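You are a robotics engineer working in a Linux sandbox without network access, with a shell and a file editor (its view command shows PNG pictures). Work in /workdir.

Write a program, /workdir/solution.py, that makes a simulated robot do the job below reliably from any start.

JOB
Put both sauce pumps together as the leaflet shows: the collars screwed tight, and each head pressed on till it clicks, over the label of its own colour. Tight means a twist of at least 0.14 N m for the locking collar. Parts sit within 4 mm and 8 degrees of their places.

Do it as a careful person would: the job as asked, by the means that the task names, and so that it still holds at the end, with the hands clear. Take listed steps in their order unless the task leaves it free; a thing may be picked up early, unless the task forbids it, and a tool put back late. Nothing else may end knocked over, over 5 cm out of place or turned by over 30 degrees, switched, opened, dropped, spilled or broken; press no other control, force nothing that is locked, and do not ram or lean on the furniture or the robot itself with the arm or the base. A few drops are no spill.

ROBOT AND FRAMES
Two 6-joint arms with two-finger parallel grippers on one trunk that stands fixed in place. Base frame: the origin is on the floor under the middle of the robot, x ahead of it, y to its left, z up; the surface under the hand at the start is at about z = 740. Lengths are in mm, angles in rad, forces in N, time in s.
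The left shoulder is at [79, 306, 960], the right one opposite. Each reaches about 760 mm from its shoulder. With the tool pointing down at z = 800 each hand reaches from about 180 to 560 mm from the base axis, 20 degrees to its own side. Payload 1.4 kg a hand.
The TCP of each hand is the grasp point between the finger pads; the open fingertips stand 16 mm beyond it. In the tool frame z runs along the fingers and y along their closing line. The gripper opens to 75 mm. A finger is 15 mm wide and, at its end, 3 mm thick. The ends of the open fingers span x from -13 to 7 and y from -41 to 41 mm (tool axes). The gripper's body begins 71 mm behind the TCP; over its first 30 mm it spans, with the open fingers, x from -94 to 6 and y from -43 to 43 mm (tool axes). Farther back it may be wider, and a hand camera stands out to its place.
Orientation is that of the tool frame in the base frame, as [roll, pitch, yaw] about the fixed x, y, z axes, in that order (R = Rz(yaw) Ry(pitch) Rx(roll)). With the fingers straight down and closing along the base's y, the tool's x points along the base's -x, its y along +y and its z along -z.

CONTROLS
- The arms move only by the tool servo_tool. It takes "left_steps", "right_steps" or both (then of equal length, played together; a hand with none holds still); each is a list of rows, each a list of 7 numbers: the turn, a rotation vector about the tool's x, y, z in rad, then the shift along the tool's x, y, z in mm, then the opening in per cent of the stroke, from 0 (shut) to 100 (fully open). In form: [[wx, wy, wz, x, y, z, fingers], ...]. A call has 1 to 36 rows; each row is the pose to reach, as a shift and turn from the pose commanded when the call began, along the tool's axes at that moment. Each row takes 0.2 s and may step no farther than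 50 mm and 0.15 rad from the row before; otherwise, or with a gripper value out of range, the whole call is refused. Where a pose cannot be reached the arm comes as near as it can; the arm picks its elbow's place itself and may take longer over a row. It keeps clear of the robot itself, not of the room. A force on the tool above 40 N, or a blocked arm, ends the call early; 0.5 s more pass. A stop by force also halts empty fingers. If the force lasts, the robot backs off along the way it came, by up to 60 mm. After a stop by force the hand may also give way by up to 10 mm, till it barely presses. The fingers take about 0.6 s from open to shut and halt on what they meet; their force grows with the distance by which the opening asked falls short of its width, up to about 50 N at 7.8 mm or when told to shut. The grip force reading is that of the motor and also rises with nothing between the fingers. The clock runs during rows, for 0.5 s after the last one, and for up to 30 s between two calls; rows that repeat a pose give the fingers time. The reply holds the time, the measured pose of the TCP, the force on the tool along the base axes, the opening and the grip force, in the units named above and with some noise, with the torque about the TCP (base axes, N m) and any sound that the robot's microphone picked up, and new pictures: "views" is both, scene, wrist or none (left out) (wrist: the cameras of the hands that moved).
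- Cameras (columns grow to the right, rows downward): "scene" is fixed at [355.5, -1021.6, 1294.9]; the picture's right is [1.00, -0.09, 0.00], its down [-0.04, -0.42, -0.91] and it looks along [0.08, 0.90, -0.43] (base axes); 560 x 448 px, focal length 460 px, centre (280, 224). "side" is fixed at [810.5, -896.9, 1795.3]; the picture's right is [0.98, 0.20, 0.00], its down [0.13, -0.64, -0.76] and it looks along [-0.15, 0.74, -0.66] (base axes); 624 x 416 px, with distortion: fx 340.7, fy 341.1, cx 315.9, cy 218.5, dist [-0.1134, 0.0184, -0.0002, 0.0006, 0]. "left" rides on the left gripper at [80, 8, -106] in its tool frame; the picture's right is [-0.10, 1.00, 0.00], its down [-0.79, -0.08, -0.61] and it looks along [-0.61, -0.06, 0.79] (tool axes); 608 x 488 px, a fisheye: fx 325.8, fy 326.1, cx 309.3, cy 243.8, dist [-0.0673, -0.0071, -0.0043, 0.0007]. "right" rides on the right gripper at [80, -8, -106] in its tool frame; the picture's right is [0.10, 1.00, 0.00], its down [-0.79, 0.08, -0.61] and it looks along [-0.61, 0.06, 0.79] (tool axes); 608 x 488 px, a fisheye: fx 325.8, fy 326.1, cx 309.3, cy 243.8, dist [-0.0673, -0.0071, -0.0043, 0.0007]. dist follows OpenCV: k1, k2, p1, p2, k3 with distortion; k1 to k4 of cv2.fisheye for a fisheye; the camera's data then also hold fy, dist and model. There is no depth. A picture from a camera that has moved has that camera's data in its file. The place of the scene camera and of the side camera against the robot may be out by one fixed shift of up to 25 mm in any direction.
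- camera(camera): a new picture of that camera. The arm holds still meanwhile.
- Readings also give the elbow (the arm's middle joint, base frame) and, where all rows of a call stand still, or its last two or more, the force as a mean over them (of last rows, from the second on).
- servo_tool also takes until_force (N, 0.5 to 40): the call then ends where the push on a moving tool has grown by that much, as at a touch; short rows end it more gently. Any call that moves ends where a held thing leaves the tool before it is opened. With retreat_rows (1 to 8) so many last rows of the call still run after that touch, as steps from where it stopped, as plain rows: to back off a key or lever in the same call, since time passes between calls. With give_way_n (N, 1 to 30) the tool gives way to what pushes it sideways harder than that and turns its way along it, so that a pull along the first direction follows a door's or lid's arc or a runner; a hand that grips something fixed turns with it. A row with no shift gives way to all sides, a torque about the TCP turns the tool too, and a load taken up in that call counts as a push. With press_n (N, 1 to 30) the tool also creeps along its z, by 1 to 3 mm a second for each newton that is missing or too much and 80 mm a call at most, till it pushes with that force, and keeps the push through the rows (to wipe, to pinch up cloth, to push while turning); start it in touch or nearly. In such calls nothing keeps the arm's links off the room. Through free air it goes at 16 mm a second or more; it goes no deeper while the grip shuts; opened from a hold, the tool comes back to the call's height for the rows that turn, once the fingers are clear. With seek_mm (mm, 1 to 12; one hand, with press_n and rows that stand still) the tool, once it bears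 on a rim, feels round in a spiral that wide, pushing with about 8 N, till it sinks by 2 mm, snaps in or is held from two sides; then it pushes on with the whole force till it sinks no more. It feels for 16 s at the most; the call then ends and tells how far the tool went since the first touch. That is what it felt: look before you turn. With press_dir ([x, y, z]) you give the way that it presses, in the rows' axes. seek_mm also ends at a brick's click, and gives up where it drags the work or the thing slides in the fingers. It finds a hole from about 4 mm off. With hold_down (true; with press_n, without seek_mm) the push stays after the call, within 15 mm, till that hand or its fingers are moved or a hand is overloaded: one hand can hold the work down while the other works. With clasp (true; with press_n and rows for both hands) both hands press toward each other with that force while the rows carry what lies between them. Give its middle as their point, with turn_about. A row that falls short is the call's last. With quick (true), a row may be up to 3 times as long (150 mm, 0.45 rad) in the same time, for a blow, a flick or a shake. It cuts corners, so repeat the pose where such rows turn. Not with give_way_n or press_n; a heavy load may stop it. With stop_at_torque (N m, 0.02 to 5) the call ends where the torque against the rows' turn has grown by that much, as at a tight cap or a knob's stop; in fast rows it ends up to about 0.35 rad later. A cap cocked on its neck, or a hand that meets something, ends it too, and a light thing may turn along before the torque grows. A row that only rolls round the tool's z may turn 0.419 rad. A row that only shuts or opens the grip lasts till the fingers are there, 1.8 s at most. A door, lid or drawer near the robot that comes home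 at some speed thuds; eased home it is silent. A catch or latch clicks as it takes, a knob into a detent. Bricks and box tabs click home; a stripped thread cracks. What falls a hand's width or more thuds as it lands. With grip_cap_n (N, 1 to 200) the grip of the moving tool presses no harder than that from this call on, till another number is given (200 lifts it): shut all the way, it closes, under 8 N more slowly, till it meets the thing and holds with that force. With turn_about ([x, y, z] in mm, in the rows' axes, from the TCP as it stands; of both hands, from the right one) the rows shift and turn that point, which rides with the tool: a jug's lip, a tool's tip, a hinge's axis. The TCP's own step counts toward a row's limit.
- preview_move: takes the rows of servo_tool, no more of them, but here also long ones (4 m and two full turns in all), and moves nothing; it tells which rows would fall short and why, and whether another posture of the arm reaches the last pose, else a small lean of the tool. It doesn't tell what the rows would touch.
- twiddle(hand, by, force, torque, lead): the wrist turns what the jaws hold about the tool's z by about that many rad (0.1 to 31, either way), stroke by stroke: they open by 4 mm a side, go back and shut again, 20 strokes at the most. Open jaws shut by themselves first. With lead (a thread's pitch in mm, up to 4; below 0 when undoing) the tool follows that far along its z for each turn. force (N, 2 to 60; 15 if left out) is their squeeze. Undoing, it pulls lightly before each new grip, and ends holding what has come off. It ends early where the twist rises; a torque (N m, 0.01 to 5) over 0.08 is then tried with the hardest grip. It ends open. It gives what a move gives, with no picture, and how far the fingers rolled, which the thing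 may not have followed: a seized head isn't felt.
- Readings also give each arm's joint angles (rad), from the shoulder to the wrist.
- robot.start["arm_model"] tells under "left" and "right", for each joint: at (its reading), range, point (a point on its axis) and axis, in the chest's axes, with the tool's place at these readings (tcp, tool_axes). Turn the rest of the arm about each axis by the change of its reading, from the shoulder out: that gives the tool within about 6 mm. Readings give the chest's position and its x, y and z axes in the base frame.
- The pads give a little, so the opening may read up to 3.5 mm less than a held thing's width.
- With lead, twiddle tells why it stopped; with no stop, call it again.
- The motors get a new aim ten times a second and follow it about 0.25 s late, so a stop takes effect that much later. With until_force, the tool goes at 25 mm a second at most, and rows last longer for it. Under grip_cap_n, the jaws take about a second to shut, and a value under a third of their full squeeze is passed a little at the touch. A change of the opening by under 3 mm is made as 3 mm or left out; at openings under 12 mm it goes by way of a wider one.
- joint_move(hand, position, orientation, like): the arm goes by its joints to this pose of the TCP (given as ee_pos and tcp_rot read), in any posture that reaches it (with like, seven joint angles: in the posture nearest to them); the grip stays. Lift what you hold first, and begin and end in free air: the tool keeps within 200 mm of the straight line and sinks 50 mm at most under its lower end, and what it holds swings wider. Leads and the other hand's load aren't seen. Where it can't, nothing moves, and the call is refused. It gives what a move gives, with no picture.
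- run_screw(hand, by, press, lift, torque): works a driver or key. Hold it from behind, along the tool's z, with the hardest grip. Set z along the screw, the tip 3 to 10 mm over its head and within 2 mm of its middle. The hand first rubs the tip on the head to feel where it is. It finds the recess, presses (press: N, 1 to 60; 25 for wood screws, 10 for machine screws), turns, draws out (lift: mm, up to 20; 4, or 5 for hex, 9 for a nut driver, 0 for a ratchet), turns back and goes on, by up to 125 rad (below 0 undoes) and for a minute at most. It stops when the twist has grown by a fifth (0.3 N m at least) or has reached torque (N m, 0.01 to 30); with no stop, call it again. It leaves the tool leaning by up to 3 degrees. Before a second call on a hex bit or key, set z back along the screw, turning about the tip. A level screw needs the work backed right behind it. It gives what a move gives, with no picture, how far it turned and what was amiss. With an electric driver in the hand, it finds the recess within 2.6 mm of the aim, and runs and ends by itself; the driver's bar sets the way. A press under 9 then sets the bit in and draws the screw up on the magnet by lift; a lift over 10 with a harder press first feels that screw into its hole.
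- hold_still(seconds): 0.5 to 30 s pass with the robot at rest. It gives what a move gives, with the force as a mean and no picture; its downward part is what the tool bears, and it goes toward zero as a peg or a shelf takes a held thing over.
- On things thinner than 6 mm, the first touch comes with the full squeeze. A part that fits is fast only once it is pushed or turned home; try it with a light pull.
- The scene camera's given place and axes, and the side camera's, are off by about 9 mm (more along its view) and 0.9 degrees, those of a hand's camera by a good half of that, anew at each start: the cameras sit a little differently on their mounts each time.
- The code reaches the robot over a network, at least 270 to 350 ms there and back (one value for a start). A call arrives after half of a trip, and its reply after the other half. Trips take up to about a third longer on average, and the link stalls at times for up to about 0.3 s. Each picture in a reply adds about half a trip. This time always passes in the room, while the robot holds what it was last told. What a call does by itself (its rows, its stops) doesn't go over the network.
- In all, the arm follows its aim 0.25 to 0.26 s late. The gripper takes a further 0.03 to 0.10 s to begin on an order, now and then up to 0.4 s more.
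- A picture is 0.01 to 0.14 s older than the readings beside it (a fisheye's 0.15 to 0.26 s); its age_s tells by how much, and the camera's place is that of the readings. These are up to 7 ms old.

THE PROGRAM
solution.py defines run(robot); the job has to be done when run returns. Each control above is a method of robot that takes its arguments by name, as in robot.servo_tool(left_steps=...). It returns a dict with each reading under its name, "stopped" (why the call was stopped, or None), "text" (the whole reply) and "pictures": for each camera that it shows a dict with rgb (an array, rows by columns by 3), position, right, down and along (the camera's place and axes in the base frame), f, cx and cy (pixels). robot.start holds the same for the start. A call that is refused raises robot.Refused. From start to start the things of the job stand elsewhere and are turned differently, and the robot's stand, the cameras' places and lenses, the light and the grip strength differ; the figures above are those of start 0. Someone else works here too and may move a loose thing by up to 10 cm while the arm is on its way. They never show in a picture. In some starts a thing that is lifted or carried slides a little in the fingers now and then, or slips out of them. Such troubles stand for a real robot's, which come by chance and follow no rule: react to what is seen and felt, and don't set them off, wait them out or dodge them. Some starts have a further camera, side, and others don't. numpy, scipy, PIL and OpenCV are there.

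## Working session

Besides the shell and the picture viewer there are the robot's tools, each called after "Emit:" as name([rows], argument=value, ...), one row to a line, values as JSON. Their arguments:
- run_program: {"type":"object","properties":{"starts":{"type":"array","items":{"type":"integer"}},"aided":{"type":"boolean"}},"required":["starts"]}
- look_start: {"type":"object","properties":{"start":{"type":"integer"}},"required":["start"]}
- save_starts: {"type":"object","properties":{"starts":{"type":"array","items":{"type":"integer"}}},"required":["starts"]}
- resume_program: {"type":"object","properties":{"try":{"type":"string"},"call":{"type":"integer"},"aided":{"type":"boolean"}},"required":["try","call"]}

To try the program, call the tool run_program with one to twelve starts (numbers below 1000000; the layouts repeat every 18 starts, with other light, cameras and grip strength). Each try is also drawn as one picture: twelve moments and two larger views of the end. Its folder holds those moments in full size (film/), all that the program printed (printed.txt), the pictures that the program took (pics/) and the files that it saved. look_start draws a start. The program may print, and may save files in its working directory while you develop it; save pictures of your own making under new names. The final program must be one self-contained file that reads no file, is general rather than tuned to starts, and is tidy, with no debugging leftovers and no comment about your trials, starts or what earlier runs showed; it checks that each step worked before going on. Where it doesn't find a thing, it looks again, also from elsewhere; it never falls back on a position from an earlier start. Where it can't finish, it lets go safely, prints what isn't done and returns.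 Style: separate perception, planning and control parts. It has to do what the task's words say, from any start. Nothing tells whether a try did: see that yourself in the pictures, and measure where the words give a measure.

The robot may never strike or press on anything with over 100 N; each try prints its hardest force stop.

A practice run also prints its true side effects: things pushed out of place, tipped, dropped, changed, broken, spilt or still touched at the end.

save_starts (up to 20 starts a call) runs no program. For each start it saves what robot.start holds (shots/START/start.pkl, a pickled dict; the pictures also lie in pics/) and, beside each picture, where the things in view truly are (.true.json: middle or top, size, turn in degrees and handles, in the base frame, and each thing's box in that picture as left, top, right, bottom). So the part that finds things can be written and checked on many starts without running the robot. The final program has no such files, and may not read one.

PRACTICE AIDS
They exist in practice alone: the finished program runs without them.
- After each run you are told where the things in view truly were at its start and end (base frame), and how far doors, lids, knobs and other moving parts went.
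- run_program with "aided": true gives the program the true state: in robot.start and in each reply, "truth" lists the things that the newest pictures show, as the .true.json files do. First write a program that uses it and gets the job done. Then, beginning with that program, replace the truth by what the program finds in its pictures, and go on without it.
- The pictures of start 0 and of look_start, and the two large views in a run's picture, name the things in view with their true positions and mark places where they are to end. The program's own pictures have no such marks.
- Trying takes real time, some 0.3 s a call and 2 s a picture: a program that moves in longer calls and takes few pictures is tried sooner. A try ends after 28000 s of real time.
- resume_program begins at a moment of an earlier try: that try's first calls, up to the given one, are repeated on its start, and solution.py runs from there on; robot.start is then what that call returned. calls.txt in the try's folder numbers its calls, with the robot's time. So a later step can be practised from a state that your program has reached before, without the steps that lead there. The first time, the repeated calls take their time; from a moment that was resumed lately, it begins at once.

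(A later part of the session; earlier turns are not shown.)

```bash
cd /workdir && cat src/e_scene.py
```

```text
# ======================================================================
# Perception: one Kalman filter over the arms' errors and the things' poses
# ======================================================================

SIDES = ("left", "right")
# The read joints, how hard each is driven (-1 to 1), and the fingers' opening.
Stance = namedtuple("Stance", "joints drive opening")
# An arm's errors: its joints' offsets, play and sag, the twists of its base and camera, and a rest that drifts.
OFFSET, PLAY, SAG, BASE, MOUNT, REST = (slice(k, k + 6) for k in range(0, 36, 6))
USUAL_ERRORS = np.r_[np.zeros(6), -0.0036, -0.0014, -0.0008, -0.0019, -0.0023, -0.0014, 0, 0, 0, 0.008, 0.018, 0,
                     np.zeros(18)]
ERROR_SPREAD = np.r_[0.012, 0.014, 0.017, 0.05, 0.035, 0.045, np.full(6, 0.0008), 0, 0.001, 0.001, 0.008, 0.01, 0,
                     8, 8, 9, 0.02, 0.022, 0, 4.5, 4, 5, 0.006, 0.006, 0.006, 0.7, 0.7, 0.7, 0.003, 0.003, 0.003]
SHAPE_ERROR = np.diag(np.square([0.12, 0.12, 0.12, 0.002, 0.002, 0.002]))
SCALE_ERROR = 0.005
GOOD_FIT = 0.33


def spread(level, vertical, tilt, yaw):
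    """The covariance of a twist."""
    return np.diag(np.square([level, level, vertical, tilt, tilt, yaw]))


class Arm:
    """Where an arm's hand and camera truly are, from its readings and the errors learnt so far."""

    def __init__(self, side, start, slot):
        self.side, self.slot = side, slot
        self.kinematics = Kinematics(start["arm_model"][side], np.array(start["chest position"]))
        self.errors = USUAL_ERRORS.copy()
        self.lens = View(start["pictures"][side], side, None)
        self.mount = inverse(read_tool(start, side)) @ self.lens.camera
        self.stance = Stance(self.kinematics.solve(read_tool(start, side)), np.zeros(6), start[side + "_grip_width"])
        self.refresh()

    def refresh(self):
        joints, drive, _ = self.stance
        self.load = self.kinematics.gravity(joints)
        self.bias = self.errors[OFFSET] + self.errors[SAG] * self.load
        self.footing = nudged(pose(self.kinematics.base), self.errors[BASE]) @ pose(-self.kinematics.base)
        tool, points, axes = self.kinematics.forward(joints + self.bias + self.errors[PLAY] * drive)
        self.points, self.axes = apply(self.footing, points), axes @ self.footing[:3, :3].T
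        self.tool = nudged(self.footing @ tool, self.errors[REST])
        self.eye = nudged(self.mount, self.errors[MOUNT])

    def joint_rates(self):
        """The twist about the base frame's origin for a turn of each joint."""
        return np.vstack([np.cross(self.points, self.axes).T, self.axes.T])

    def rates(self, of_camera):
        """The twist of the tool or the camera about the base frame's origin for each of the errors."""
        joints = self.joint_rates()
        mount = about(-apply(self.tool, self.eye[:3, 3])) @ block_diag(*[self.tool[:3, :3]] * 2)
        return np.hstack([joints, joints * self.stance.drive, joints * self.load, about(-self.points[0]),
                          mount * of_camera, about(-self.tool[:3, 3])])

    def joints_for(self, tools):
        return self.kinematics.solve(inverse(self.footing) @ tools) - self.bias

    def tool_at(self, joints):
        return self.footing @ self.kinematics.tool(joints + self.bias)

    def hand_bulk(self, tool, opening):
        return gripper_bulk(tool, opening) + Bulk([(CAMERA_STALK, tool), (CAMERA_BODY, tool @ self.eye)])

    def links_at(self, joints):
        _, points, axes = self.kinematics.forward(joints + self.bias)
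        return link_bulk(apply(self.footing, points), axes)

    def bulk(self):
        return self.hand_bulk(self.tool, self.stance.opening) + self.links_at(self.stance.joints)


def read_tool(reply, side):
    roll, pitch, yaw = reply[side + "_tcp_rot"]
    return pose(reply[side + "_ee_pos"], rotation(EZ * yaw) @ rotation(EY * pitch) @ rotation(EX * roll))


class Thing:
    """A thing on the table; while an arm holds it, its place is counted in that tool's frame."""

    def __init__(self, kind, place, slot):
        self.kind, self.place, self.slot = kind, place, slot
        self.holder = None
        self.lost = False

    @property
    def pose(self):
        return self.holder.tool @ self.place if self.holder else self.place

    @property
    def middle(self):
        return apply(self.pose, EZ * self.kind.height / 2)

    def bulk(self):
        return self.kind.shape.bulk(self.pose)

    def give(self, *amounts):
        """The covariance of the held thing's twist, if it gives by such amounts (tool axes) between the pads."""
        root = about(self.place[:3, 3] - PAD) * amounts
        return root @ root.T

    def slack(self):
        """How the thing may have moved unnoticed."""
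        return self.give(2.5, 0.2, 2.5, 0.005, 0.06, 0.02) if self.holder else spread(2.5, 2.5, 0.04, 0.04)


class Scene:
    """All that is known of the arms and the things, with the covariance of it."""

    def __init__(self, start):
        size = len(ERROR_SPREAD)
        self.arms = {side: Arm(side, start, slice(k * size, (k + 1) * size)) for k, side in enumerate(SIDES)}
        self.covariance = np.diag(np.tile(ERROR_SPREAD, 2) ** 2)
        self.things = []
        self.clutter = Bulk()

    def stances(self):
        return {side: arm.stance for side, arm in self.arms.items()}

    def take_stances(self, stances):
        """Takes new readings; the farther an arm has moved, the less its last rest of error holds."""
        for side, stance in stances.items():
            arm = self.arms[side]
            kept = np.exp(-np.linalg.norm(stance.joints - arm.stance.joints) / 0.6
                          - 0.02 * np.abs(stance.drive - arm.stance.drive).sum())
            rest = np.arange(len(self.covariance))[arm.slot][REST]
            arm.errors[REST] *= kept
            self.covariance[rest] *= kept
            self.covariance[:, rest] *= kept
            self.covariance[rest, rest] += (1 - kept ** 2) * ERROR_SPREAD[REST] ** 2
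            arm.stance = stance
            arm.refresh()

    def add(self, kind, place, covariance):
        thing = Thing(kind, place, slice(len(self.covariance), len(self.covariance) + 6))
        self.covariance = block_diag(self.covariance, covariance)
        self.things.append(thing)
        return thing

    def put(self, thing, place, covariance):
        """Forgets what was known of a thing's pose, for this."""
        thing.place, thing.holder, thing.lost = place, None, False
        self.covariance[thing.slot] = self.covariance[:, thing.slot] = 0
        self.covariance[thing.slot, thing.slot] = covariance

    def loosen(self, thing, covariance):
        self.covariance[thing.slot, thing.slot] += covariance

    def jostle(self, things, pivot, covariance):
        """Allows that some things have moved together, by a twist about a pivot."""
        rates = np.zeros((len(self.covariance), 6))
        for thing in things:
            rates[thing.slot] = about(thing.pose[:3, 3] - pivot)
        self.covariance += rates @ covariance @ rates.T

    def hand_over(self, thing, holder):
        """From now on the thing rides with an arm's tool or, with None, stays where it is."""
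        place, rates = thing.pose, self._rates(thing)
        if holder:
            rates[:, holder.slot] -= holder.rates(False)
        rates = about(place[:3, 3]) @ rates
        if holder:
            rates, place = block_diag(*[holder.tool[:3, :3].T] * 2) @ rates, inverse(holder.tool) @ place
        change = np.eye(len(self.covariance))
        change[thing.slot] = rates
        self.covariance = change @ self.covariance @ change.T
        thing.place, thing.holder = place, holder

    def _rates(self, thing):
        """A thing's twist about the base frame's origin for each number of the filter's state."""
        rates = np.zeros((6, len(self.covariance)))
        rates[:, thing.slot] = about(-thing.pose[:3, 3])
        if thing.holder:
            rates[:, thing.slot] = rates[:, thing.slot] @ block_diag(*[thing.holder.tool[:3, :3]] * 2)
            rates[:, thing.holder.slot] = thing.holder.rates(False)
        return rates

    def doubt_between(self, thing, other, point):
        """The covariance of the point's shift on one thing against the other."""
        rates = (about(point) @ (self._rates(thing) - self._rates(other)))[:3]
        return rates @ self.covariance @ rates.T

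    def _absorb(self, rates, information, evidence):
        across = self.covariance @ rates.T
        gain = across @ np.linalg.inv(np.eye(len(rates)) + information @ rates @ across)
        self.covariance = self.covariance - gain @ information @ across.T
        self.covariance = (self.covariance + self.covariance.T) / 2
        change = gain @ evidence
        for arm in self.arms.values():
            arm.errors += change[arm.slot]
            arm.refresh()
        for thing in self.things:
            thing.place = nudged(thing.place, change[thing.slot])

    def insist(self, thing, weights, amount, noise):
        """Takes it as known, within noise, that the weighted sum of the thing's own twist is that amount."""
        rates = np.zeros((1, len(self.covariance)))
        rates[0, thing.slot] = weights
        self._absorb(rates, np.array([[noise ** -2]]), np.array([amount * noise ** -2]))

    def relate(self, thing, other, place, noise):
        """Takes it as known, within the noise of each part of a twist, that the thing has this pose against the other."""
        rates = about(thing.pose[:3, 3]) @ (self._rates(thing) - self._rates(other))
        information = np.diag(np.array(noise, float) ** -2)
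        self._absorb(rates, information, information @ difference(place, thing.pose))

    def _absorb_fit(self, rates, fit, sight=np.zeros(3)):
        """Learns from a fit, allowing that the shape is not exact and that its size tells its distance only so well."""
        depth = np.r_[SCALE_ERROR * sight, 0, 0, 0]
        damping = np.linalg.inv(np.eye(6) + fit.information @ (SHAPE_ERROR + np.outer(depth, depth)))
        self._absorb(rates, damping @ fit.information, damping @ fit.evidence)

    def cover(self, side, but=None):
        """What may hide things from an arm's camera."""
        pieces = list(self.clutter.pieces)
        for arm in self.arms.values():
            pieces += (gripper_bulk(arm.tool, arm.stance.opening) if arm.side == side else arm.bulk()).pieces
        return Bulk(pieces + [piece for thing in self.things if thing is not but and not thing.lost
                              for piece in thing.bulk().pieces])

    def aim(self, view):
        """Sets the view's camera where the filter has it."""
        self.take_stances(view.stances)
        arm = self.arms[view.side]
        view.camera = arm.tool @ arm.eye
        view.cover = gripper_bulk(arm.tool, arm.stance.opening)
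        return arm

    def _rates_in(self, view, thing):
        """A thing's twist against a view's camera for each number of the filter's state."""
        arm = self.aim(view)
        rates = self._rates(thing)
        rates[:, arm.slot] -= arm.rates(True)
        return about(thing.pose[:3, 3]) @ rates

    def fit(self, view, thing, looser=np.zeros((6, 6))):
        """Fits a thing in a view without learning from it."""
        rates = self._rates_in(view, thing)
        covariance = rates @ self.covariance @ rates.T + rates[:, thing.slot] @ looser @ rates[:, thing.slot].T
        return fit_shape(view, thing.kind.shape, thing.pose, covariance + SHAPE_ERROR, self.cover(view.side, thing))

    def seen_at(self, view, thing, place):
        """Learns that a thing shows roughly at this place in a view."""
        rates, information = self._rates_in(view, thing), np.linalg.inv(spread(3, 3, 0.015, 0.01))
        self._absorb(rates, information, information @ difference(place, thing.pose))

    def doubt_again(self):
        """Keeps the estimates but forgets how sure it was of the arms, to go over the same views once more."""
        size = 2 * len(ERROR_SPREAD)
        self.covariance = block_diag(np.diag(np.tile(ERROR_SPREAD, 2) ** 2) / 4, self.covariance[size:, size:])

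    def study_fingers(self, view):
        """Learns from the fingers in a view how its camera sits on the hand."""
        arm = self.aim(view)
        rates = np.zeros((6, len(self.covariance)))
        rates[:, arm.slot] = about(arm.tool[:3, 3]) @ (arm.rates(False) - arm.rates(True))
        fit = fit_shape(view, fingers_shape(arm.stance.opening), arm.tool, rates @ self.covariance @ rates.T, Bulk())
        if fit.quality > 0.45:
            self._absorb_fit(rates, fit)
        return fit

    def study(self, view, things, shifty=()):
        """Learns from how these things show in a view, one after the other; gives their fits.

        The shifty ones are also looked for some way off, and taken to have moved if they fit better there.
        """
        fits = {}
        for thing in things:
            if not thing.lost:
                fits[thing] = self.fit(view, thing)
                if thing in shifty and fits[thing].quality < 0.75:
                    elsewhere = self.fit(view, thing, thing.slack())
                    if (elsewhere.quality - max(fits[thing].quality, GOOD_FIT) - 0.04) * elsewhere.extent > 5:
                        self.loosen(thing, thing.slack())
                        fits[thing] = elsewhere
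                if fits[thing].quality > GOOD_FIT:
                    self._absorb_fit(self._rates_in(view, thing), fits[thing], thing.pose[:3, 3] - view.camera[:3, 3])
        self.aim(view)
        return fits
```

```bash
cd /workdir && cat src/f_finder.py src/g_plan.py
```

```text
# ======================================================================
# Perception: finding things whose place is not known
# ======================================================================

WORK_AREA = np.array([(150.0, -720.0), (760.0, 800.0)])
STANDING = np.eye(4)


def worth_of_sight(sight):
    """How much a camera tells of a point, from the vector to it: more from near and from above."""
    distance = np.linalg.norm(sight, axis=-1)
    return np.clip(sight[..., 2] / distance * 5 - 2.3, 0, 1) * np.minimum(1, 300 / distance) ** 2


def sight_of(views, points):
    """How well some views together show each point."""
    return sum((view.in_frame(view.project(points), 40) * ~view.cover.hides(view.camera[:3, 3], points, 10)
                * worth_of_sight(view.camera[:3, 3] - points) for view in views), np.zeros(len(points)))


class FloorPlan:
    """Views laid onto level planes, where a thing's level edges show in their true size and place."""

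    def __init__(self, views, area=WORK_AREA, cell=1.5):
        self.views, self.cell, self.low = views, cell, area[0]
        self.size = np.ceil((area[1] - area[0]) / cell / 8).astype(int) * 8
        self.clear = [self._clear_pixels(view) for view in views]

    @staticmethod
    def _clear_pixels(view):
        """Where the picture shows more than the robot's own gripper."""
        rows, columns = view.rgb.shape[:2]
        pixels = np.dstack(np.meshgrid(np.arange(2, columns, 4), np.arange(2, rows, 4))).astype(float)
        eye = view.camera[:3, 3]
        hidden = view.cover.hides(eye, eye + 260 * view.rays(pixels.reshape(-1, 2)), 4).reshape(pixels.shape[:2])
        return cv2.resize((view.in_frame(pixels) & ~hidden).astype(np.float32), (columns, rows))

    def place_of(self, rows, columns):
        return self.low + self.cell * np.stack([columns, rows], -1)

    def layers(self, z):
        """For each view: the window of the plan that it shows at that height, its pixels there, and their weight."""
        columns, rows = np.meshgrid(*(np.arange(3.5, size, 8) for size in self.size))
        points = np.dstack([self.place_of(rows, columns), np.full(rows.shape, z)])
        for view, clear in zip(self.views, self.clear):
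            pixels = view.project(points)
            weight = view.in_frame(pixels) * worth_of_sight(view.camera[:3, 3] - points)
            if weight.any():
                coarse = ndimage.find_objects((weight > 0).astype(int))[0]
                pixels, weight = (cv2.resize(a[coarse].astype(np.float32), None, fx=8, fy=8) for a in (pixels, weight))
                window = tuple(slice(8 * part.start, 8 * part.stop) for part in coarse)
                yield view, window, pixels, cv2.erode(weight * view.sample(clear, pixels), np.ones((7, 7)))

    def edges(self, z, cue):
        total = np.zeros((*self.size[::-1], 16), np.float32)
        weights = np.full(self.size[::-1], 0.25, np.float32)
        for view, window, pixels, weight in self.layers(z):
            total[window] += spread_out(oriented_edges(view.sample(view.channels, pixels), cue)) * weight[..., None]
            weights[window] += weight
        return np.ascontiguousarray(total.transpose(2, 0, 1)) / weights

    def likely_places(self, kind, rest, count):
        """The poses at which a thing that rests in this way matches the plan best."""
        points, outs, cues = level_edges(kind.shape, rest)
        levels = np.round(points[:, 2] / 4) * 4 + TABLE + TRAY_FLOOR / 2
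        folds = kind.folds if rest[2, 2] ** 2 > 0.99 else 1
        step = 2.5 * self.cell / np.linalg.norm(points[:, :2], axis=1).max()
        yaws = np.arange(0, 2 * np.pi / folds, max(step, 0.05)) if folds else np.zeros(1)
        scores = np.zeros((len(yaws), *self.size[::-1]), np.float32)
        pad = int(np.linalg.norm(points[:, :2], axis=1).max() / self.cell) + 2
        for level, cue in set(zip(levels, cues)):
            alike = (levels == level) & (cues == cue)
            if alike.sum() > 2:
                maps = np.pad(self.edges(level, cue), ((0, 0), (pad, pad), (pad, pad)))
                for score, yaw in zip(scores, yaws):
                    turn = rotation(EZ * yaw).T
                    cells = np.rint((points[alike] @ turn)[:, :2] / self.cell).astype(int) + pad
                    for (column, row), way in zip(cells, way_of(outs[alike] @ turn)):
                        score += maps[way, row:row + self.size[1], column:column + self.size[0]]
        best = scores.max(0)
        rows, columns = np.nonzero((best == ndimage.maximum_filter(best, int(16 / self.cell))) & (best > 0))
        order = np.argsort(-best[rows, columns])[:count]
        return [upright(*self.place_of(row, column), TABLE + TRAY_FLOOR / 2, yaws[scores[:, row, column].argmax()]) @ rest
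                for row, column in zip(rows[order], columns[order])]

    def cloth(self):
        """The heap of dull red cloth on the table, as slabs where all views show its colour."""
        pieces = []
        for z in TABLE + np.arange(12.5, 165, 25):
            votes, weights = (np.zeros(self.size[::-1], np.float32) for _ in range(2))
            for view, window, pixels, weight in self.layers(z):
                red, green, blue, _ = np.moveaxis(view.sample(view.channels, pixels), -1, 0)
                votes[window] += weight * ((red - green > 0.2) & (green - blue < 0.2))
                weights[window] += weight
            filled = cv2.morphologyEx((votes > 0.8 * weights + 0.05).astype(np.uint8), cv2.MORPH_CLOSE, np.ones((3, 3)))
            filled = cv2.morphologyEx(filled, cv2.MORPH_OPEN, np.ones((int(42 / self.cell) | 1,) * 2))
            filled = cv2.erode(filled, np.ones((int(10 / self.cell) | 1,) * 2))
            tile = int(70 / self.cell)
            for row, column in itertools.product(*(range(0, size, tile) for size in filled.shape)):
                cells = np.argwhere(filled[row:row + tile, column:column + tile])
                if len(cells) > 4 * tile:
                    corners = self.place_of(*(cv2.convexHull(cells.astype(np.int32))[:, 0] + (row, column)).T)
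                    pieces.append((Solid([(*c, z + dz) for c in corners for dz in (-12.5, 12.5)], 12.0), np.eye(4)))
        return Bulk(pieces)


def level_edges(shape, rest, count=90):
    """Points, ways out and cues of the level edges that a resting thing shows from above."""
    found = []
    for k in range(8):
        eye = apply(inverse(rest), 400 * EZ + 200 * rotation(EZ * (k + 0.5) * np.pi / 4)[0])
        rows = shape.seen_from(eye)
        rows = rows[~shape.bulk(np.eye(4)).hides(eye, rows[:, :3], -0.4)]
        points, tangents, outs = apply(rest, rows[:, :3]), rows[:, 3:6] @ rest[:3, :3].T, rows[:, 6:9] @ rest[:3, :3].T
        across = np.cross(tangents, EZ)
        across *= np.where((across * outs).sum(1) < 0, -1, 1)[:, None]
        found.append(np.c_[points, across, rows[:, 9]][np.abs(tangents[:, 2]) < 0.25])
    found = np.vstack(found)
    found = found[np.random.default_rng(0).permutation(len(found))[:count]]
    return found[:, :3], found[:, 3:6], found[:, 6].astype(int)


def weigh(views, kind, place, cover):
    """Fits a likely place in the nearest views together; gives the pose and how well it fits."""
    middle = apply(place, EZ * kind.height / 2)
    views = [view for view in views if view.in_frame(view.project(middle), 25)
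             and not (view.cover + cover).hides(view.camera[:3, 3], middle[None], 0)[0]]
    views = sorted(views, key=lambda view: np.linalg.norm(view.camera[:3, 3] - middle))[:4]
    for covariance in (spread(2.5, 2.5, 0.01, 0.06), spread(0.6, 0.6, 0.003, 0.01), spread(0.3, 0.3, 0.002, 0.005)):
        fits = [fit_shape(view, kind.shape, place, covariance, view.cover + cover) for view in views] + [NO_FIT]
        information = sum(fit.information for fit in fits) + np.linalg.inv(covariance)
        place = nudged(place, np.linalg.solve(information, sum(fit.evidence for fit in fits)))
    return place, sum(fit.quality * fit.extent for fit in fits) / (sum(fit.extent for fit in fits) + 8)


def sight_stand(scene, views):
    """Finds the stand in one of these views of one arm whose errors are not yet known, and learns from it."""
    best, best_merit = None, 0
    for view in views:
        scene.aim(view)
        for place in FloorPlan([view], cell=4.0).likely_places(STAND, STANDING, 2):
            sight = unit(place[:3, 3] - view.camera[:3, 3])
            covariance = spread(5, 5, 0.05, 0.05) + block_diag(18 ** 2 * np.outer(sight, sight), np.zeros((3, 3)))
            fit = fit_shape(view, STAND.shape, place, covariance, view.cover)
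            merit = (fit.quality - 0.45) * fit.extent
            if merit > best_merit:
                best, best_merit = (view, nudged(place, fit.twist)), merit
    if best is None:
        return None
    view, place = best
    stand = next((thing for thing in scene.things if thing.kind is STAND), None)
    stand = stand or scene.add(STAND, upright(*place[:2, 3], TABLE, yaw_of(place)), spread(50, 0.05, 0.0003, 0.3))
    scene.seen_at(view, stand, place)
    return stand


def trays_of(scene):
    return [thing for thing in scene.things if thing.kind in TRAYS.values()]


def floor_at(scene, point):
    """The height of the tray's floor or the table there."""
    in_tray = any((np.abs(apply(inverse(tray.pose), point)[:2]) < TRAY_HALF).all() for tray in trays_of(scene))
    return TABLE + TRAY_FLOOR * in_tray


def cup_places(scene, kind):
    if kind.name not in CUPS:
        return []
    x, y, _ = CUPS[kind.name]
    return [tray.pose @ pose((x if tray.kind is TRAYS["left"] else -x, y, TRAY_FLOOR)) for tray in trays_of(scene)]


def standing(scene, place):
    return upright(*place[:2, 3], floor_at(scene, place[:3, 3]), yaw_of(place))


def find_trays(scene, views, stand):
    for side, kind in TRAYS.items():
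        own = [view for view in views if view.side == side]
        area = WORK_AREA.copy()
        area[SIDES.index(side), 1] = stand.pose[1, 3]
        places = [upright(*place[:2, 3], TABLE, yaw_of(place) + flip) for flip in (0, np.pi)
                  for place in FloorPlan(own, area, 4.0).likely_places(kind, STANDING, 2)]
        place, quality = max((weigh(own, kind, place, stand.bulk()) for place in places), key=lambda found: found[1])
        if quality > GOOD_FIT:
            scene.add(kind, upright(*place[:2, 3], TABLE, yaw_of(place)), spread(4, 0.05, 0.0003, 0.02))


def find_parts(scene, plan, kind, count):
    """Places for parts of a kind with how well they fit, the best first, apart from the things that are known."""
    known = [thing for thing in scene.things if not thing.lost]
    cover = Bulk(piece for thing in known for piece in thing.bulk().pieces) + scene.clutter
    taken = [(thing.kind, thing.pose) for thing in known if thing not in trays_of(scene)]

    def vacant(place):
        return all(np.linalg.norm((place - other)[:2, 3]) > 15 and kind.shape.bulk(place).gap(sort.shape.bulk(other), 0) > -3
                   for sort, other in taken)

    places = [standing(scene, place) for place in plan.likely_places(kind, STANDING, 3 * count + 3)]
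    weighed = [weigh(plan.views, kind, place, cover) for place in filter(vacant, places + cup_places(scene, kind))]
    found = []
    for place, quality in sorted(weighed, key=lambda entry: -entry[1]):
        if vacant(place):
            found.append((standing(scene, place), quality))
            taken.append((kind, place))
    return found


def learn_layout(scene, views):
    """Finds the stand and the trays in the first views of both arms, and with them the arms' errors."""
    stand = None
    for side in SIDES:
        own = [view for view in views if view.side == side]
        for view in own[:2]:
            scene.study_fingers(view)
        stand = sight_stand(scene, own) or stand
        for view in own:
            scene.study(view, scene.things)
    if stand:
        find_trays(scene, views, stand)
        review(scene, views)
    return stand


def review(scene, views):
    """Goes over all views once more, so that each one's camera is placed by all that is known by now."""
    present = scene.stances()
    for view in views:
        scene.study(view, scene.things)
    scene.doubt_again()
    for side in SIDES:
        for view in [view for view in views if view.side == side][:2]:
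            scene.study_fingers(view)
    for view in views:
        scene.study(view, scene.things)
    scene.take_stances(present)


# ======================================================================
# Planning: routes, lookouts and grips
# ======================================================================

ROBOT_BODY = Bulk((solid, np.eye(4)) for solid in (block((-200, -440, 835), (150, 440, 893), 30.0),
                                                   drum(75, 893, 1750, spacing=30.0)))
TRAVEL_MARGIN = 22.0
ARM_MARGIN = 28.0
LEEWAY = 0.05


class Snag(Exception):
    """A step did not go as planned."""


class NoRoute(Snag):
    """An arm cannot get to a posture."""


def outward(side):
    return 1 if side == "left" else -1


def tool_turn(azimuth, pitch, lean=0.0):
    """Fingers down, the camera behind them as seen along azimuth; pitch swings the fingers ahead."""
    return rotation(EZ * azimuth) @ rotation(-EY * pitch) @ rotation(EX * lean) @ FINGERS_DOWN


def posture(arm, radius, bearing, z, pitch=0.0, roll=0.0, lean=0.0):
    """The joints that put the tool at a radius and bearing from the arm's base; bearings grow outward."""
    bearing, roll, lean = (angle * outward(arm.side) for angle in (bearing, roll, lean))
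    position = arm.kinematics.base * (1, 1, 0) + (radius * np.cos(bearing), radius * np.sin(bearing), z)
    return arm.kinematics.solve(pose(position, tool_turn(bearing, pitch, lean) @ rotation(-EZ * roll)))


def parked(arm):
    return posture(arm, 280, 0.35, 1010, 0.15)


def survey_postures(arm):
    return [posture(arm, *numbers) for numbers in (
        (265, 0.45, 975, -0.1, 0.0, 0.0), (375, 0.55, 1000, 0.15, -0.4, 0.1), (430, 0.05, 1000, 0.35, 0.3, 0.0),
        (270, -0.1, 975, -0.08, -0.3, 0.15), (330, -0.4, 1000, 0.1, 0.8, -0.2), (440, -0.55, 1000, 0.3, -0.3, 0.0),
        (400, -0.95, 1010, 0.3, 0.2, -0.1), (290, -0.9, 990, 0.0, -0.2, 0.1))]


class Space:
    """The room that one arm has to move in, with what it carries."""

    def __init__(self, scene, arm, ignored=(), with_other_arm=True, reserved=Bulk(), floor=TABLE - 6):
        self.arm, self.floor = arm, floor
        self.things = Bulk(scene.clutter.pieces + [piece for thing in scene.things for piece in thing.bulk().pieces
                                                   if not (thing.holder is arm or thing.lost or thing in ignored)])
        self.other_arm = Bulk(piece for other in scene.arms.values() if other is not arm and with_other_arm
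                              for piece in other.bulk().pieces) + reserved
        self.load = [(solid, thing.place) for thing in scene.things if thing.holder is arm
                     for solid in thing.kind.shape.solids]
        self.far_edge = far_edge(scene)

    def clearance(self, joints, opening, enough=TRAVEL_MARGIN):
        """The least gap between the arm in that posture and all else, but no more than enough."""
        tool = self.arm.tool_at(joints)
        hand, links = self.arm.hand_bulk(tool, opening), self.arm.links_at(joints)
        body = Bulk(hand.pieces[2 * len(FINGER):] + links.pieces[1:])
        hand = hand + Bulk((solid, tool @ place) for solid, place in self.load)
        enough = min(enough, body.lowest() - TABLE - TRAY_FLOOR, hand.lowest() - self.floor)
        if self.far_edge is not None:
            enough = min(enough, -(hand.corners() @ self.far_edge[:3]).max() - self.far_edge[3])
        enough = (hand + Bulk(links.pieces[1:])).gap(self.things, enough)
        enough = hand.gap(ROBOT_BODY, enough + 10) - 10
        return (hand + links).gap(self.other_arm, enough + ARM_MARGIN) - ARM_MARGIN

    def raised(self, joints, rise):
        """The posture with the tool higher, and nearer the base if it has to be."""
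        tool = self.arm.tool_at(joints)
        inward = unit((self.arm.kinematics.base - tool[:3, 3]) * (1, 1, 0))
        options = self.arm.joints_for(np.array([shifted(tool, EZ * rise + inward * back) for back in range(0, 260, 20)]))
        usable = self.arm.kinematics.leeway(options) > min(LEEWAY, self.arm.kinematics.leeway(joints))
        return options[usable.argmax()] if usable.any() else joints

    def route(self, goal, opening):
        """Postures from where the arm is to the goal, as clear of everything as its two ends allow."""
        if not self.arm.kinematics.leeway(goal) > -0.02:
            raise NoRoute(f"the {self.arm.side} arm cannot reach there")
        start = self.arm.stance.joints
        ends = [(self.arm.tool_at(joints)[:3, 3], self.clearance(joints, opening)) for joints in (start, goal)]
        ways = [[start, goal]] + [[start, self.raised(start, up), self.raised(goal, down), goal]
                                  for up, down in ((40, 40), (100, 20), (20, 100), (100, 100), (180, 180))]
        drawn_in = [np.r_[joints[0], parked(self.arm)[1:5], joints[5]] for joints in (start, goal)]
        ways += [[start, self.raised(start, rise), *drawn_in, self.raised(goal, rise), goal] for rise in (60, 160)]
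        best, least = None, 12.0
        for way in ways:
            path, shortfall = through(way, 0.035), 0.0
            for joints in path[1:-1]:
                position = self.arm.tool_at(joints)[:3, 3]
                need = min(TRAVEL_MARGIN, *(gap - 2 + 0.25 * np.linalg.norm(position - end) for end, gap in ends))
                shortfall = max(shortfall, need - self.clearance(joints, opening, need))
                if shortfall >= least:
                    break
            if shortfall < least:
                best, least = path, shortfall
            if least < 0.1:
                break
        if best is None:
            raise NoRoute(f"the {self.arm.side} arm has no clear route")
        return best

    def lookouts(self, point, opening, worth, count, cover=Bulk(), nearest=130.0):
        """Clear postures from which the arm's camera has the point in sight past the cover, the worthiest first.

        worth rates the vectors from the point to the camera.
        """
        arm, chance, size = self.arm, np.random.default_rng(1), 120000
        heights, azimuths = chance.uniform(0.1, 1.0, size), chance.uniform(-np.pi, np.pi, size)
        offsets = np.c_[np.sqrt(1 - heights ** 2)[:, None] * np.c_[np.cos(azimuths), np.sin(azimuths)], heights]
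        offsets *= chance.uniform(nearest, 380, (size, 1))
        along = unit(np.c_[chance.uniform(-1.6, 1.6, (size, 2)), -np.ones(size)])
        across = unit(np.cross(along, np.c_[chance.normal(size=(size, 2)), np.zeros(size)]))
        tools = np.tile(np.eye(4), (size, 1, 1))
        tools[:, :3, :3] = np.stack([np.cross(across, along), across, along], -1)
        tools[:, :3, 3] = point + offsets - tools[:, :3, :3] @ arm.eye[:3, 3]
        seen = np.einsum("nij,ni->nj", tools[:, :3, :3], point - tools[:, :3, 3])
        arm.lens.camera = arm.eye
        joints = arm.joints_for(tools)
        usable = np.flatnonzero(arm.lens.in_frame(arm.lens.project(seen), 75) & (arm.kinematics.leeway(joints) > 0.12))
        usable = usable[~gripper_bulk(np.eye(4), opening).hides(arm.eye[:3, 3], seen[usable], 16)]
        usable = usable[~cover.hides(point, point + offsets[usable], 7)]
        centred = unit(seen[usable] - arm.eye[:3, 3]) @ arm.eye[:3, 2]
        found = []
        for k in usable[np.argsort(-worth(offsets[usable]) * centred)][:400]:
            if all(np.linalg.norm(offsets[k] - offsets[other]) > 45 for other in found):
                if self.clearance(joints[k], opening) >= TRAVEL_MARGIN - 4:
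                    found.append(k)
            if len(found) == count:
                break
        return list(joints[found])


def through(postures, step):
    """A dense path through some postures."""
    path = [postures[0]]
    for start, end in zip(postures, postures[1:]):
        path.extend(np.linspace(start, end, 1 + max(1, int(np.ceil(np.abs(end - start).max() / step))))[1:])
    return path


def tray_corners(tray):
    return apply(tray.pose, np.c_[rounded_rectangle(*TRAY_HALF), np.zeros(4)])


def far_edge(scene):
    """The plane behind the trays, leaning back like the leaflet that stands there."""
    trays = trays_of(scene)
    if len(trays) < 2:
        return None
    away = unit(np.cross(trays[0].pose[:3, 3] - trays[1].pose[:3, 3], EZ))
    away *= np.sign(away[0])
    reach = max((tray_corners(tray) @ away).max() for tray in trays) + 90
    normal = unit(away - 0.4 * EZ)
    return np.r_[normal, -normal @ (away * reach + EZ * TABLE)]
```

```bash
cd /workdir && cat src/h_grips.py src/i_hand.py
```

```text
# ======================================================================
# Planning: grips, and which arm takes a part where
# ======================================================================

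# A way to hold a part: the fingertips' height over its foot, its width between the pads, the squeeze,
# the sides to take it from, and what it costs to use this hold.
Hold = namedtuple("Hold", "height width force azimuths cost", defaults=[0])
ALL_ROUND = tuple(np.radians(range(0, 360, 15)))
ACROSS, ALONG = (np.pi / 2, -np.pi / 2), (0, np.pi)
BESIDE_SPOUT = tuple(side + np.radians(turn) for side in ACROSS for turn in range(-45, 46, 15))
HOLDS = {JAR: [Hold(80, 58, 18, ACROSS)], LID: [Hold(7, 58, 25, ACROSS), Hold(15.5, 50, 25, ALONG, 2)],
         BARREL: [Hold(95, 26, 30, ALL_ROUND)], SPRING: [Hold(44, 17.6, 15, ALL_ROUND)],
         PISTON: [Hold(60, 12.1, 25, ALL_ROUND)], COLLAR: [Hold(3, 37.6, 25, ALL_ROUND)],
         **{kind: [Hold(6, 29.6, 45, BESIDE_SPOUT)] for kind in HEADS.values()}}
PITCHES = np.radians([0, 10, 20, 30, 40, 50, -10, -20, -30, -40])
SPARE_OPENING = 22.0
RELEASE_OPENING = 12.0

# An arm's trip with a part: the grip is the tool's pose in the part's frame, the goal the part's pose at the end.
Leg = namedtuple("Leg", "arm hold grip goal cost")


def grip_of(hold, azimuth, pitch):
    turn = tool_turn(azimuth, pitch)
    lowest = ((FINGERTIP_CORNERS - PAD) @ turn[2]).min()
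    return pose(EZ * (hold.height - lowest) - turn @ PAD, turn)


def alike_poses(kind, place):
    """All poses in which an upright part looks the same."""
    count = kind.folds or len(ALL_ROUND)
    return np.array([place @ upright(0, 0, 0, 2 * np.pi * k / count) for k in range(count)])


class Stop:
    """Prices tool poses at which an arm takes or leaves a part, coming from so many mm above."""

    def __init__(self, scene, arm, part, rise, spare, ignored=()):
        self.arm, self.rise, self.spare = arm, rise, spare
        self.space = Space(scene, arm, (part, *ignored), with_other_arm=False)
        self.space.load = []
        self.known = {}

    def strain(self, tools):
        """Grows as the joints near their ends; infinite beyond."""
        raised = tools.copy()
        raised[..., 2, 3] += self.rise
        joints = self.arm.joints_for(tools)
        leeway = np.minimum(self.arm.kinematics.leeway(joints), self.arm.kinematics.leeway(self.arm.joints_for(raised)))
        return np.where(leeway > LEEWAY, 0.12 / np.maximum(leeway, LEEWAY) + 0.05 * joints[..., 5] ** 2, np.inf)

    def crowding(self, tool, hold):
        """Grows as the arm nears other things; infinite where it would touch them."""
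        key = tool.round(3).tobytes()
            opening = min(hold.width + self.spare, FULL_OPENING)
            gap = min(self.space.clearance(self.arm.joints_for(shifted(tool, EZ * up)), opening, 12)
                      for up in (0, min(self.rise, 30)))
            self.known[key] = ((12 - gap) / 5) ** 2 if gap > 1 else np.inf


def best_leg(kind, place, taking, goals, leaving):
    """The cheapest way for an arm to take a part from a place to one of some goals, or None."""
    holds, grips = zip(*((hold, grip_of(hold, azimuth, pitch)) for hold in HOLDS[kind]
                         for azimuth in hold.azimuths for pitch in PITCHES))
    grips = np.array(grips)
    starts, ends = place @ grips, goals @ grips[:, None]
    slants = np.arccos(np.clip(-starts[:, 2, 2], -1, 1)) ** 2 + np.arccos(np.clip(-grips[:, 2, 2], -1, 1)) ** 2
    costs = (2.5 * slants + taking.strain(starts) + [hold.cost for hold in holds])[:, None] + leaving.strain(ends)
    best = None
    for k, g in zip(*np.unravel_index(np.argsort(costs, axis=None), costs.shape)):
        if costs[k, g] >= (best.cost if best else np.inf):
            break
        cost = costs[k, g] + taking.crowding(starts[k], holds[k])
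        cost += leaving.crowding(ends[k, g], holds[k]) if cost < np.inf else 0
        if cost < (best.cost if best else np.inf):
            best = Leg(leaving.arm, holds[k], grips[k], goals[g], cost)
    return best


def free_spots(scene, part, count):
    """Clear, level places between and on the trays, the nearest to both arms first."""
    corners = np.vstack([tray_corners(tray) for tray in trays_of(scene)])[:, :2]
    edges = ConvexHull(corners).equations
    grid = np.array(list(itertools.product(*(np.arange(low, high, 25) for low, high in zip(corners.min(0), corners.max(0))))))
    grid = grid[(grid @ edges[:, :2].T + edges[:, 2]).max(1) < -45]
    reach = np.max([np.linalg.norm(grid - arm.kinematics.base[:2], axis=1) for arm in scene.arms.values()], axis=0)
    others = Space(scene, scene.arms["left"], (part,)).things
    room = drum(55, 0, 110)
    spots = []
    for x, y in grid[np.argsort(reach)]:
        spot = standing(scene, upright(x, y, 0))
        if all(np.linalg.norm((spot - other)[:2, 3]) > 40 for other in spots) and Bulk([(room, spot)]).gap(others, 1) > 0:
            spots.append(spot)
        if len(spots) == count:
            break
    return spots


def lift_for(kind):
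    """How far an open hand starts above its grip on a part."""
    return kind.height - HOLDS[kind][0].height + 12


def plan_leg(scene, part, seat, rise, ignored, arms=None):
    """The next leg on a part's way to its seat, and whether it ends there; if not, it ends at a spot to change grip."""
    kind, goals = part.kind, alike_poses(part.kind, seat)
    taking = {arm: Stop(scene, arm, part, lift_for(kind), SPARE_OPENING) for arm in scene.arms.values()}
    seating = {arm: Stop(scene, arm, part, rise, RELEASE_OPENING, ignored) for arm in arms or scene.arms.values()}

    def cheapest(legs):
        return min(filter(None, legs), key=lambda leg: leg.cost, default=None)

    direct = cheapest(best_leg(kind, part.pose, taking[arm], goals, seating[arm]) for arm in seating)
    best, least = direct, direct.cost if direct else np.inf
    if least > 7:
        turns = np.arange(0, 2 * np.pi / kind.folds, np.pi / 6) if kind.folds else [0]
        for spot, yaw in itertools.product(free_spots(scene, part, 6), turns):
            spot = spot @ upright(0, 0, 0, yaw)
            second = cheapest(best_leg(kind, spot, taking[arm], goals, seating[arm]) for arm in seating)
            if second and second.cost + 3 < least:
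                first = cheapest(best_leg(kind, part.pose, stop, alike_poses(kind, spot), stop) for stop in taking.values())
                if first and first.cost + second.cost + 2 < least:
                    best, least = first, first.cost + second.cost + 2
    if best is None:
        raise Snag(f"no grip takes the {kind.name} to its place")
    return best, best is direct


# ======================================================================
# Control: moving soft arms whose joints stick
# ======================================================================

# A moving joint trails its command by its friction, which grows with its load, and by what its weight pulls.
LAG = np.array([7.2, 7.8, 18.3, 19.5, 17.0, 14.3]) / 1000
LAG_BY_LOAD = np.array([0, 1.94, 0, 0, 8.0, 0]) / 1000
DROOP = np.array([0.3, -1.9, -23.6, 1.2, 0, 0.3]) / 1000
DROOP_BY_LOAD = np.array([0, -0.1, 4.0, -5.0, -3.0, 0]) / 1000
STIFFNESS = np.array([80.0, 80.0, 80.0, 12.0, 10.0, 10.0])
SHOULDER = 1
EVEN_WEIGHTS = np.diag([1, 1, 1, 35, 35, 35])
RUN_UPS = np.array(list(itertools.product((-1.5, -1, 1, 1.5), repeat=6))) * (0.014, 0.02, 0.02, 0.025, 0.025, 0.022)


class Hand:
    """Drives one arm and its gripper. Rows count from the last command, so that is kept track of."""

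    def __init__(self, robot, scene, side):
        self.robot, self.scene, self.side = robot, scene, side
        self.arm = scene.arms[side]
        self.kinematics = self.arm.kinematics
        self.command = self.kinematics.first_joints.copy()
        self.command_known = True
        self.opening = FULL_OPENING
        self.learnt_lag = np.zeros((2, 6))
        self.wrench = np.zeros(6)
        self.partner = None

    @property
    def joints(self):
        return self.arm.stance.joints

    @property
    def load(self):
        return next((thing for thing in self.scene.things if thing.holder is self.arm), None)

    def lag(self, joints, ways):
        """How far the command must be ahead of joints that turn these ways (-1, 0 or 1)."""
        load = self.kinematics.gravity(joints)
        learnt = (self.learnt_lag[0] * (1 - ways) + self.learnt_lag[1] * (1 + ways)) / 2
        return DROOP + DROOP_BY_LOAD * load + ways * (LAG + LAG_BY_LOAD * np.abs(load)) + learnt

    def _learn_lag(self, ways, shortfall, gain):
        self.learnt_lag += gain * np.clip(shortfall, -0.02, 0.02) * np.array([ways < 0, ways > 0])
        self.learnt_lag = np.clip(self.learnt_lag, -0.025, 0.025)

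    def _take_reading(self, tool, opening):
        joints = self.kinematics.solve(tool)
        if not np.isnan(joints).any():
            self.scene.take_stances({self.side: Stance(joints, np.clip((self.command - joints) / 0.01, -1, 1), opening)})

    def read(self, reply):
        """Takes the readings of both arms, for an arm at rest creeps on."""
        for hand in (self, self.partner):
            hand._take_reading(read_tool(reply, hand.side), reply[hand.side + "_grip_width"])
            hand.wrench = np.r_[reply[hand.side + "_ft_force"], reply[hand.side + "_moment"]]

    def play(self, commands, rest=1, **options):
        """Sends commanded postures as rows, and holds the last one for some more."""
        rows = [self.command]
        for command in commands:
            move = difference(self.kinematics.tool(command), self.kinematics.tool(rows[-1]))
            parts = int(np.ceil(max(np.linalg.norm(move[:3]) / 45, np.linalg.norm(move[3:]) / 0.135, 0.01)))
            rows.extend(np.linspace(rows[-1], command, parts + 1)[1:])
        rows = np.clip(rows[1:] + rows[-1:] * rest, *(self.kinematics.range + (0.005, -0.005)).T)
        for first in range(0, len(rows), 36):
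            back = inverse(self.kinematics.tool(self.command))
            moves = [back @ self.kinematics.tool(row) for row in rows[first:first + 36]]
            steps = [[*rotation_vector(move[:3, :3]), *move[:3, 3], self.opening / FULL_OPENING * 100] for move in moves]
            reply = self.robot.servo_tool(**{self.side + "_steps": np.array(steps).tolist()}, **options)
            self.command = rows[first:first + 36][-1]
            self.read(reply)
            if reply["stopped"] or "out of reach" in reply["text"]:
                self.command, self.command_known = self.joints + self.lag(self.joints, np.zeros(6)), False
                raise Snag(f"the {self.side} arm stopped: {reply['stopped'] or 'out of reach'}")
        return reply

    def effort(self, joints, force, point):
        """How much farther to command the joints for a point of the tool (in its frame) to bear down with a force."""
        place = apply(self.kinematics.tool(joints), point)
        return -force / 1000 * self.kinematics.jacobian(joints, place)[2] / STIFFNESS

    def follow(self, path, pace=1.0, force=None, point=PAD, **options):
        """Moves through a dense path of postures; at pace 1 the tool goes some 170 mm a second.

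        With a force, or two for its beginning and end, the move is in touch and bears down so hard at a point.
        """
        path = np.array(path)
        tools = [self.kinematics.tool(joints) for joints in path]
        moves = np.array([difference(b, a) for a, b in zip(tools, tools[1:])])
        rows = np.maximum(np.linalg.norm(moves[:, :3], axis=1) / 34, np.abs(np.diff(path, axis=0)).max(1) / 0.1) / pace
        rows = np.r_[0, np.cumsum(rows + 1e-6)]
        times = np.linspace(0, 1, 3 + int(1.25 * rows[-1]))
        times = rows[-1] * (times - 0.1 * np.sin(2 * np.pi * times))
        path = np.array([np.interp(times, rows, angles) for angles in path.T]).T
        ways, turned, commands = np.zeros(6), path[0], []
        for joints in path[1:]:
            moving = np.abs(joints - turned) > 0.002
            ways, turned = np.where(moving, np.sign(joints - turned), ways), np.where(moving, joints, turned)
            commands.append(joints + self.lag(joints, ways))
        if force is None:
            reply = self.play(commands, rest=2, **options)
            self._learn_lag(ways, np.clip(path[-1] - self.joints, -0.012, 0.012), 0.45)
            return reply
        first, last = np.broadcast_to(force, 2)
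        commands = [command + self.effort(joints, first, point) for command, joints in zip(commands, path[1:])]
        rise = np.linspace(0, last - first, 1 + int(np.ceil(abs(last - first) / 2.5)))[1:]
        return self.play(commands + [commands[-1] + self.effort(path[-1], more, point) for more in rise], rest=2, **options)

    def regain_command(self):
        """After a stop the command is not known; a move by the joints, in free air, sets it anew."""
        if not self.command_known:
            tool = self.kinematics.tool(self.joints)
            roll, pitch = np.arctan2(tool[2, 1], tool[2, 2]), -np.arcsin(tool[2, 0])
            reply = self.robot.joint_move(hand=self.side, position=tool[:3, 3].tolist(),
                                          orientation=[roll, pitch, np.arctan2(tool[1, 0], tool[0, 0])])
            self.command, self.command_known = self.joints.copy(), True
            self.read(reply)

    def travel(self, goal, pace=1.0):
        """Goes to a posture by a clear route."""
        if np.abs(goal - self.joints).max() > 0.02:
            self.follow(Space(self.scene, self.arm).route(goal, self.arm.stance.opening if self.load else self.opening), pace)
        self.regain_command()

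    def withdraw(self):
        if np.abs(parked(self.arm) - self.joints).max() > 0.08:
            self.travel(parked(self.arm))

    def trace(self, tools, pace, force=None, point=PAD, **options):
        """Moves the tool through a dense row of true poses, the first of which is its own."""
        path = self.arm.joints_for(np.array(tools))
        path = path[:np.r_[self.kinematics.leeway(path[1:]) > -0.12, False].argmin() + 1]
        if len(path) < 2 or np.isnan(path).any():
            raise Snag(f"the {self.side} arm cannot reach there")
        return self.follow(path - path[0] + self.joints, pace, force, point, **options)

    def slide(self, target, pace=0.4, force=None, point=PAD):
        """Moves the tool in a straight line to a true pose."""
        twist = difference(target, self.arm.tool)
        shares = np.linspace(0, 1, 2 + int(max(np.linalg.norm(twist[:3]) / 4, np.linalg.norm(twist[3:]) / 0.03)))
        return self.trace([nudged(self.arm.tool, twist * share) for share in shares], pace, force, point)

    def miss(self, target, point):
        """The twist about a point of the tool (in its frame) that would bring the tool to a pose."""
        return about(self.arm.tool[:3, :3] @ point) @ difference(target, self.arm.tool)

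    def run_up(self, point):
        """Turns of all joints, none of them small, that together bring a point of the tool nearly straight down."""
        twists = RUN_UPS @ (about(apply(self.arm.tool, point)) @ self.arm.joint_rates()).T
        costs = (((twists + (0, 0, 9, 0, 0, 0)) * (1, 1, 0.5, 30, 30, 20)) ** 2).sum(1)
        return RUN_UPS[np.where(RUN_UPS[:, SHOULDER] > 0, costs, np.inf).argmin()]

    def land(self, target, run_up):
        """Backs off and comes to a pose again, for only joints that are under way stop where they should."""
        goal = self.joints + self.arm.errors[PLAY] * self.arm.stance.drive
        goal = goal + self.arm.joints_for(target) - self.arm.joints_for(self.arm.tool)
        if not self.kinematics.leeway(goal) > -0.12:
            raise Snag(f"the {self.side} arm cannot reach there")
        ways = np.sign(run_up)
        end = goal + self.lag(goal, ways) - self.arm.errors[PLAY] * ways
        self.play([*[goal - run_up + self.lag(goal, -ways)] * 3, *np.linspace(end - run_up, end, 5)[1:], end, end,
                   goal + self.lag(goal, 0 * ways)], rest=0)
        return goal - self.joints

    def settle(self, target, point, within, weights=EVEN_WEIGHTS, tries=5):
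        """Lands anew till the weighted miss at a point of the tool (in its frame) is within so many mm."""
        run_up = self.run_up(point)
        for _ in range(tries):
            if np.linalg.norm(weights @ self.miss(target, point)) < within:
                break
            shortfall = self.land(target, run_up)
            if np.linalg.norm(weights @ self.miss(target, point)) > within / 2:
                self._learn_lag(np.sign(run_up), shortfall, 0.8)

    def arc(self, point):
        """The twist about a point for each mm that the shoulder alone lifts it."""
        twist = about(point) @ self.arm.joint_rates()[:, SHOULDER]
        return twist / twist[2]

    def dip(self, point, depth):
        """Lowers a point by the shoulder alone: the other joints stay stuck, so the way is known exactly."""
        ways = np.eye(6)[SHOULDER] * np.sign(depth)
        turn = ways * abs(depth / (about(point) @ self.arm.joint_rates())[2, SHOULDER])
        start = self.joints + self.lag(self.joints, ways)
        self.play(np.linspace(start, start + turn, 4))

    def relax(self):
        """Takes the push out of the joints without moving them."""
        self.play([self.joints + self.lag(self.joints, np.zeros(6))], rest=0)

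    def set_opening(self, opening, **options):
        self.opening = min(opening, FULL_OPENING)
        return self.play([self.command], rest=4, **options)

    def picture(self):
        reply = self.robot.camera(camera=self.side)
        view = View(reply["pictures"][self.side], self.side, None)
        self._take_reading(view.camera @ inverse(self.arm.mount), self.arm.stance.opening)
        view.stances = self.scene.stances()
        self.scene.aim(view)
        return view
```

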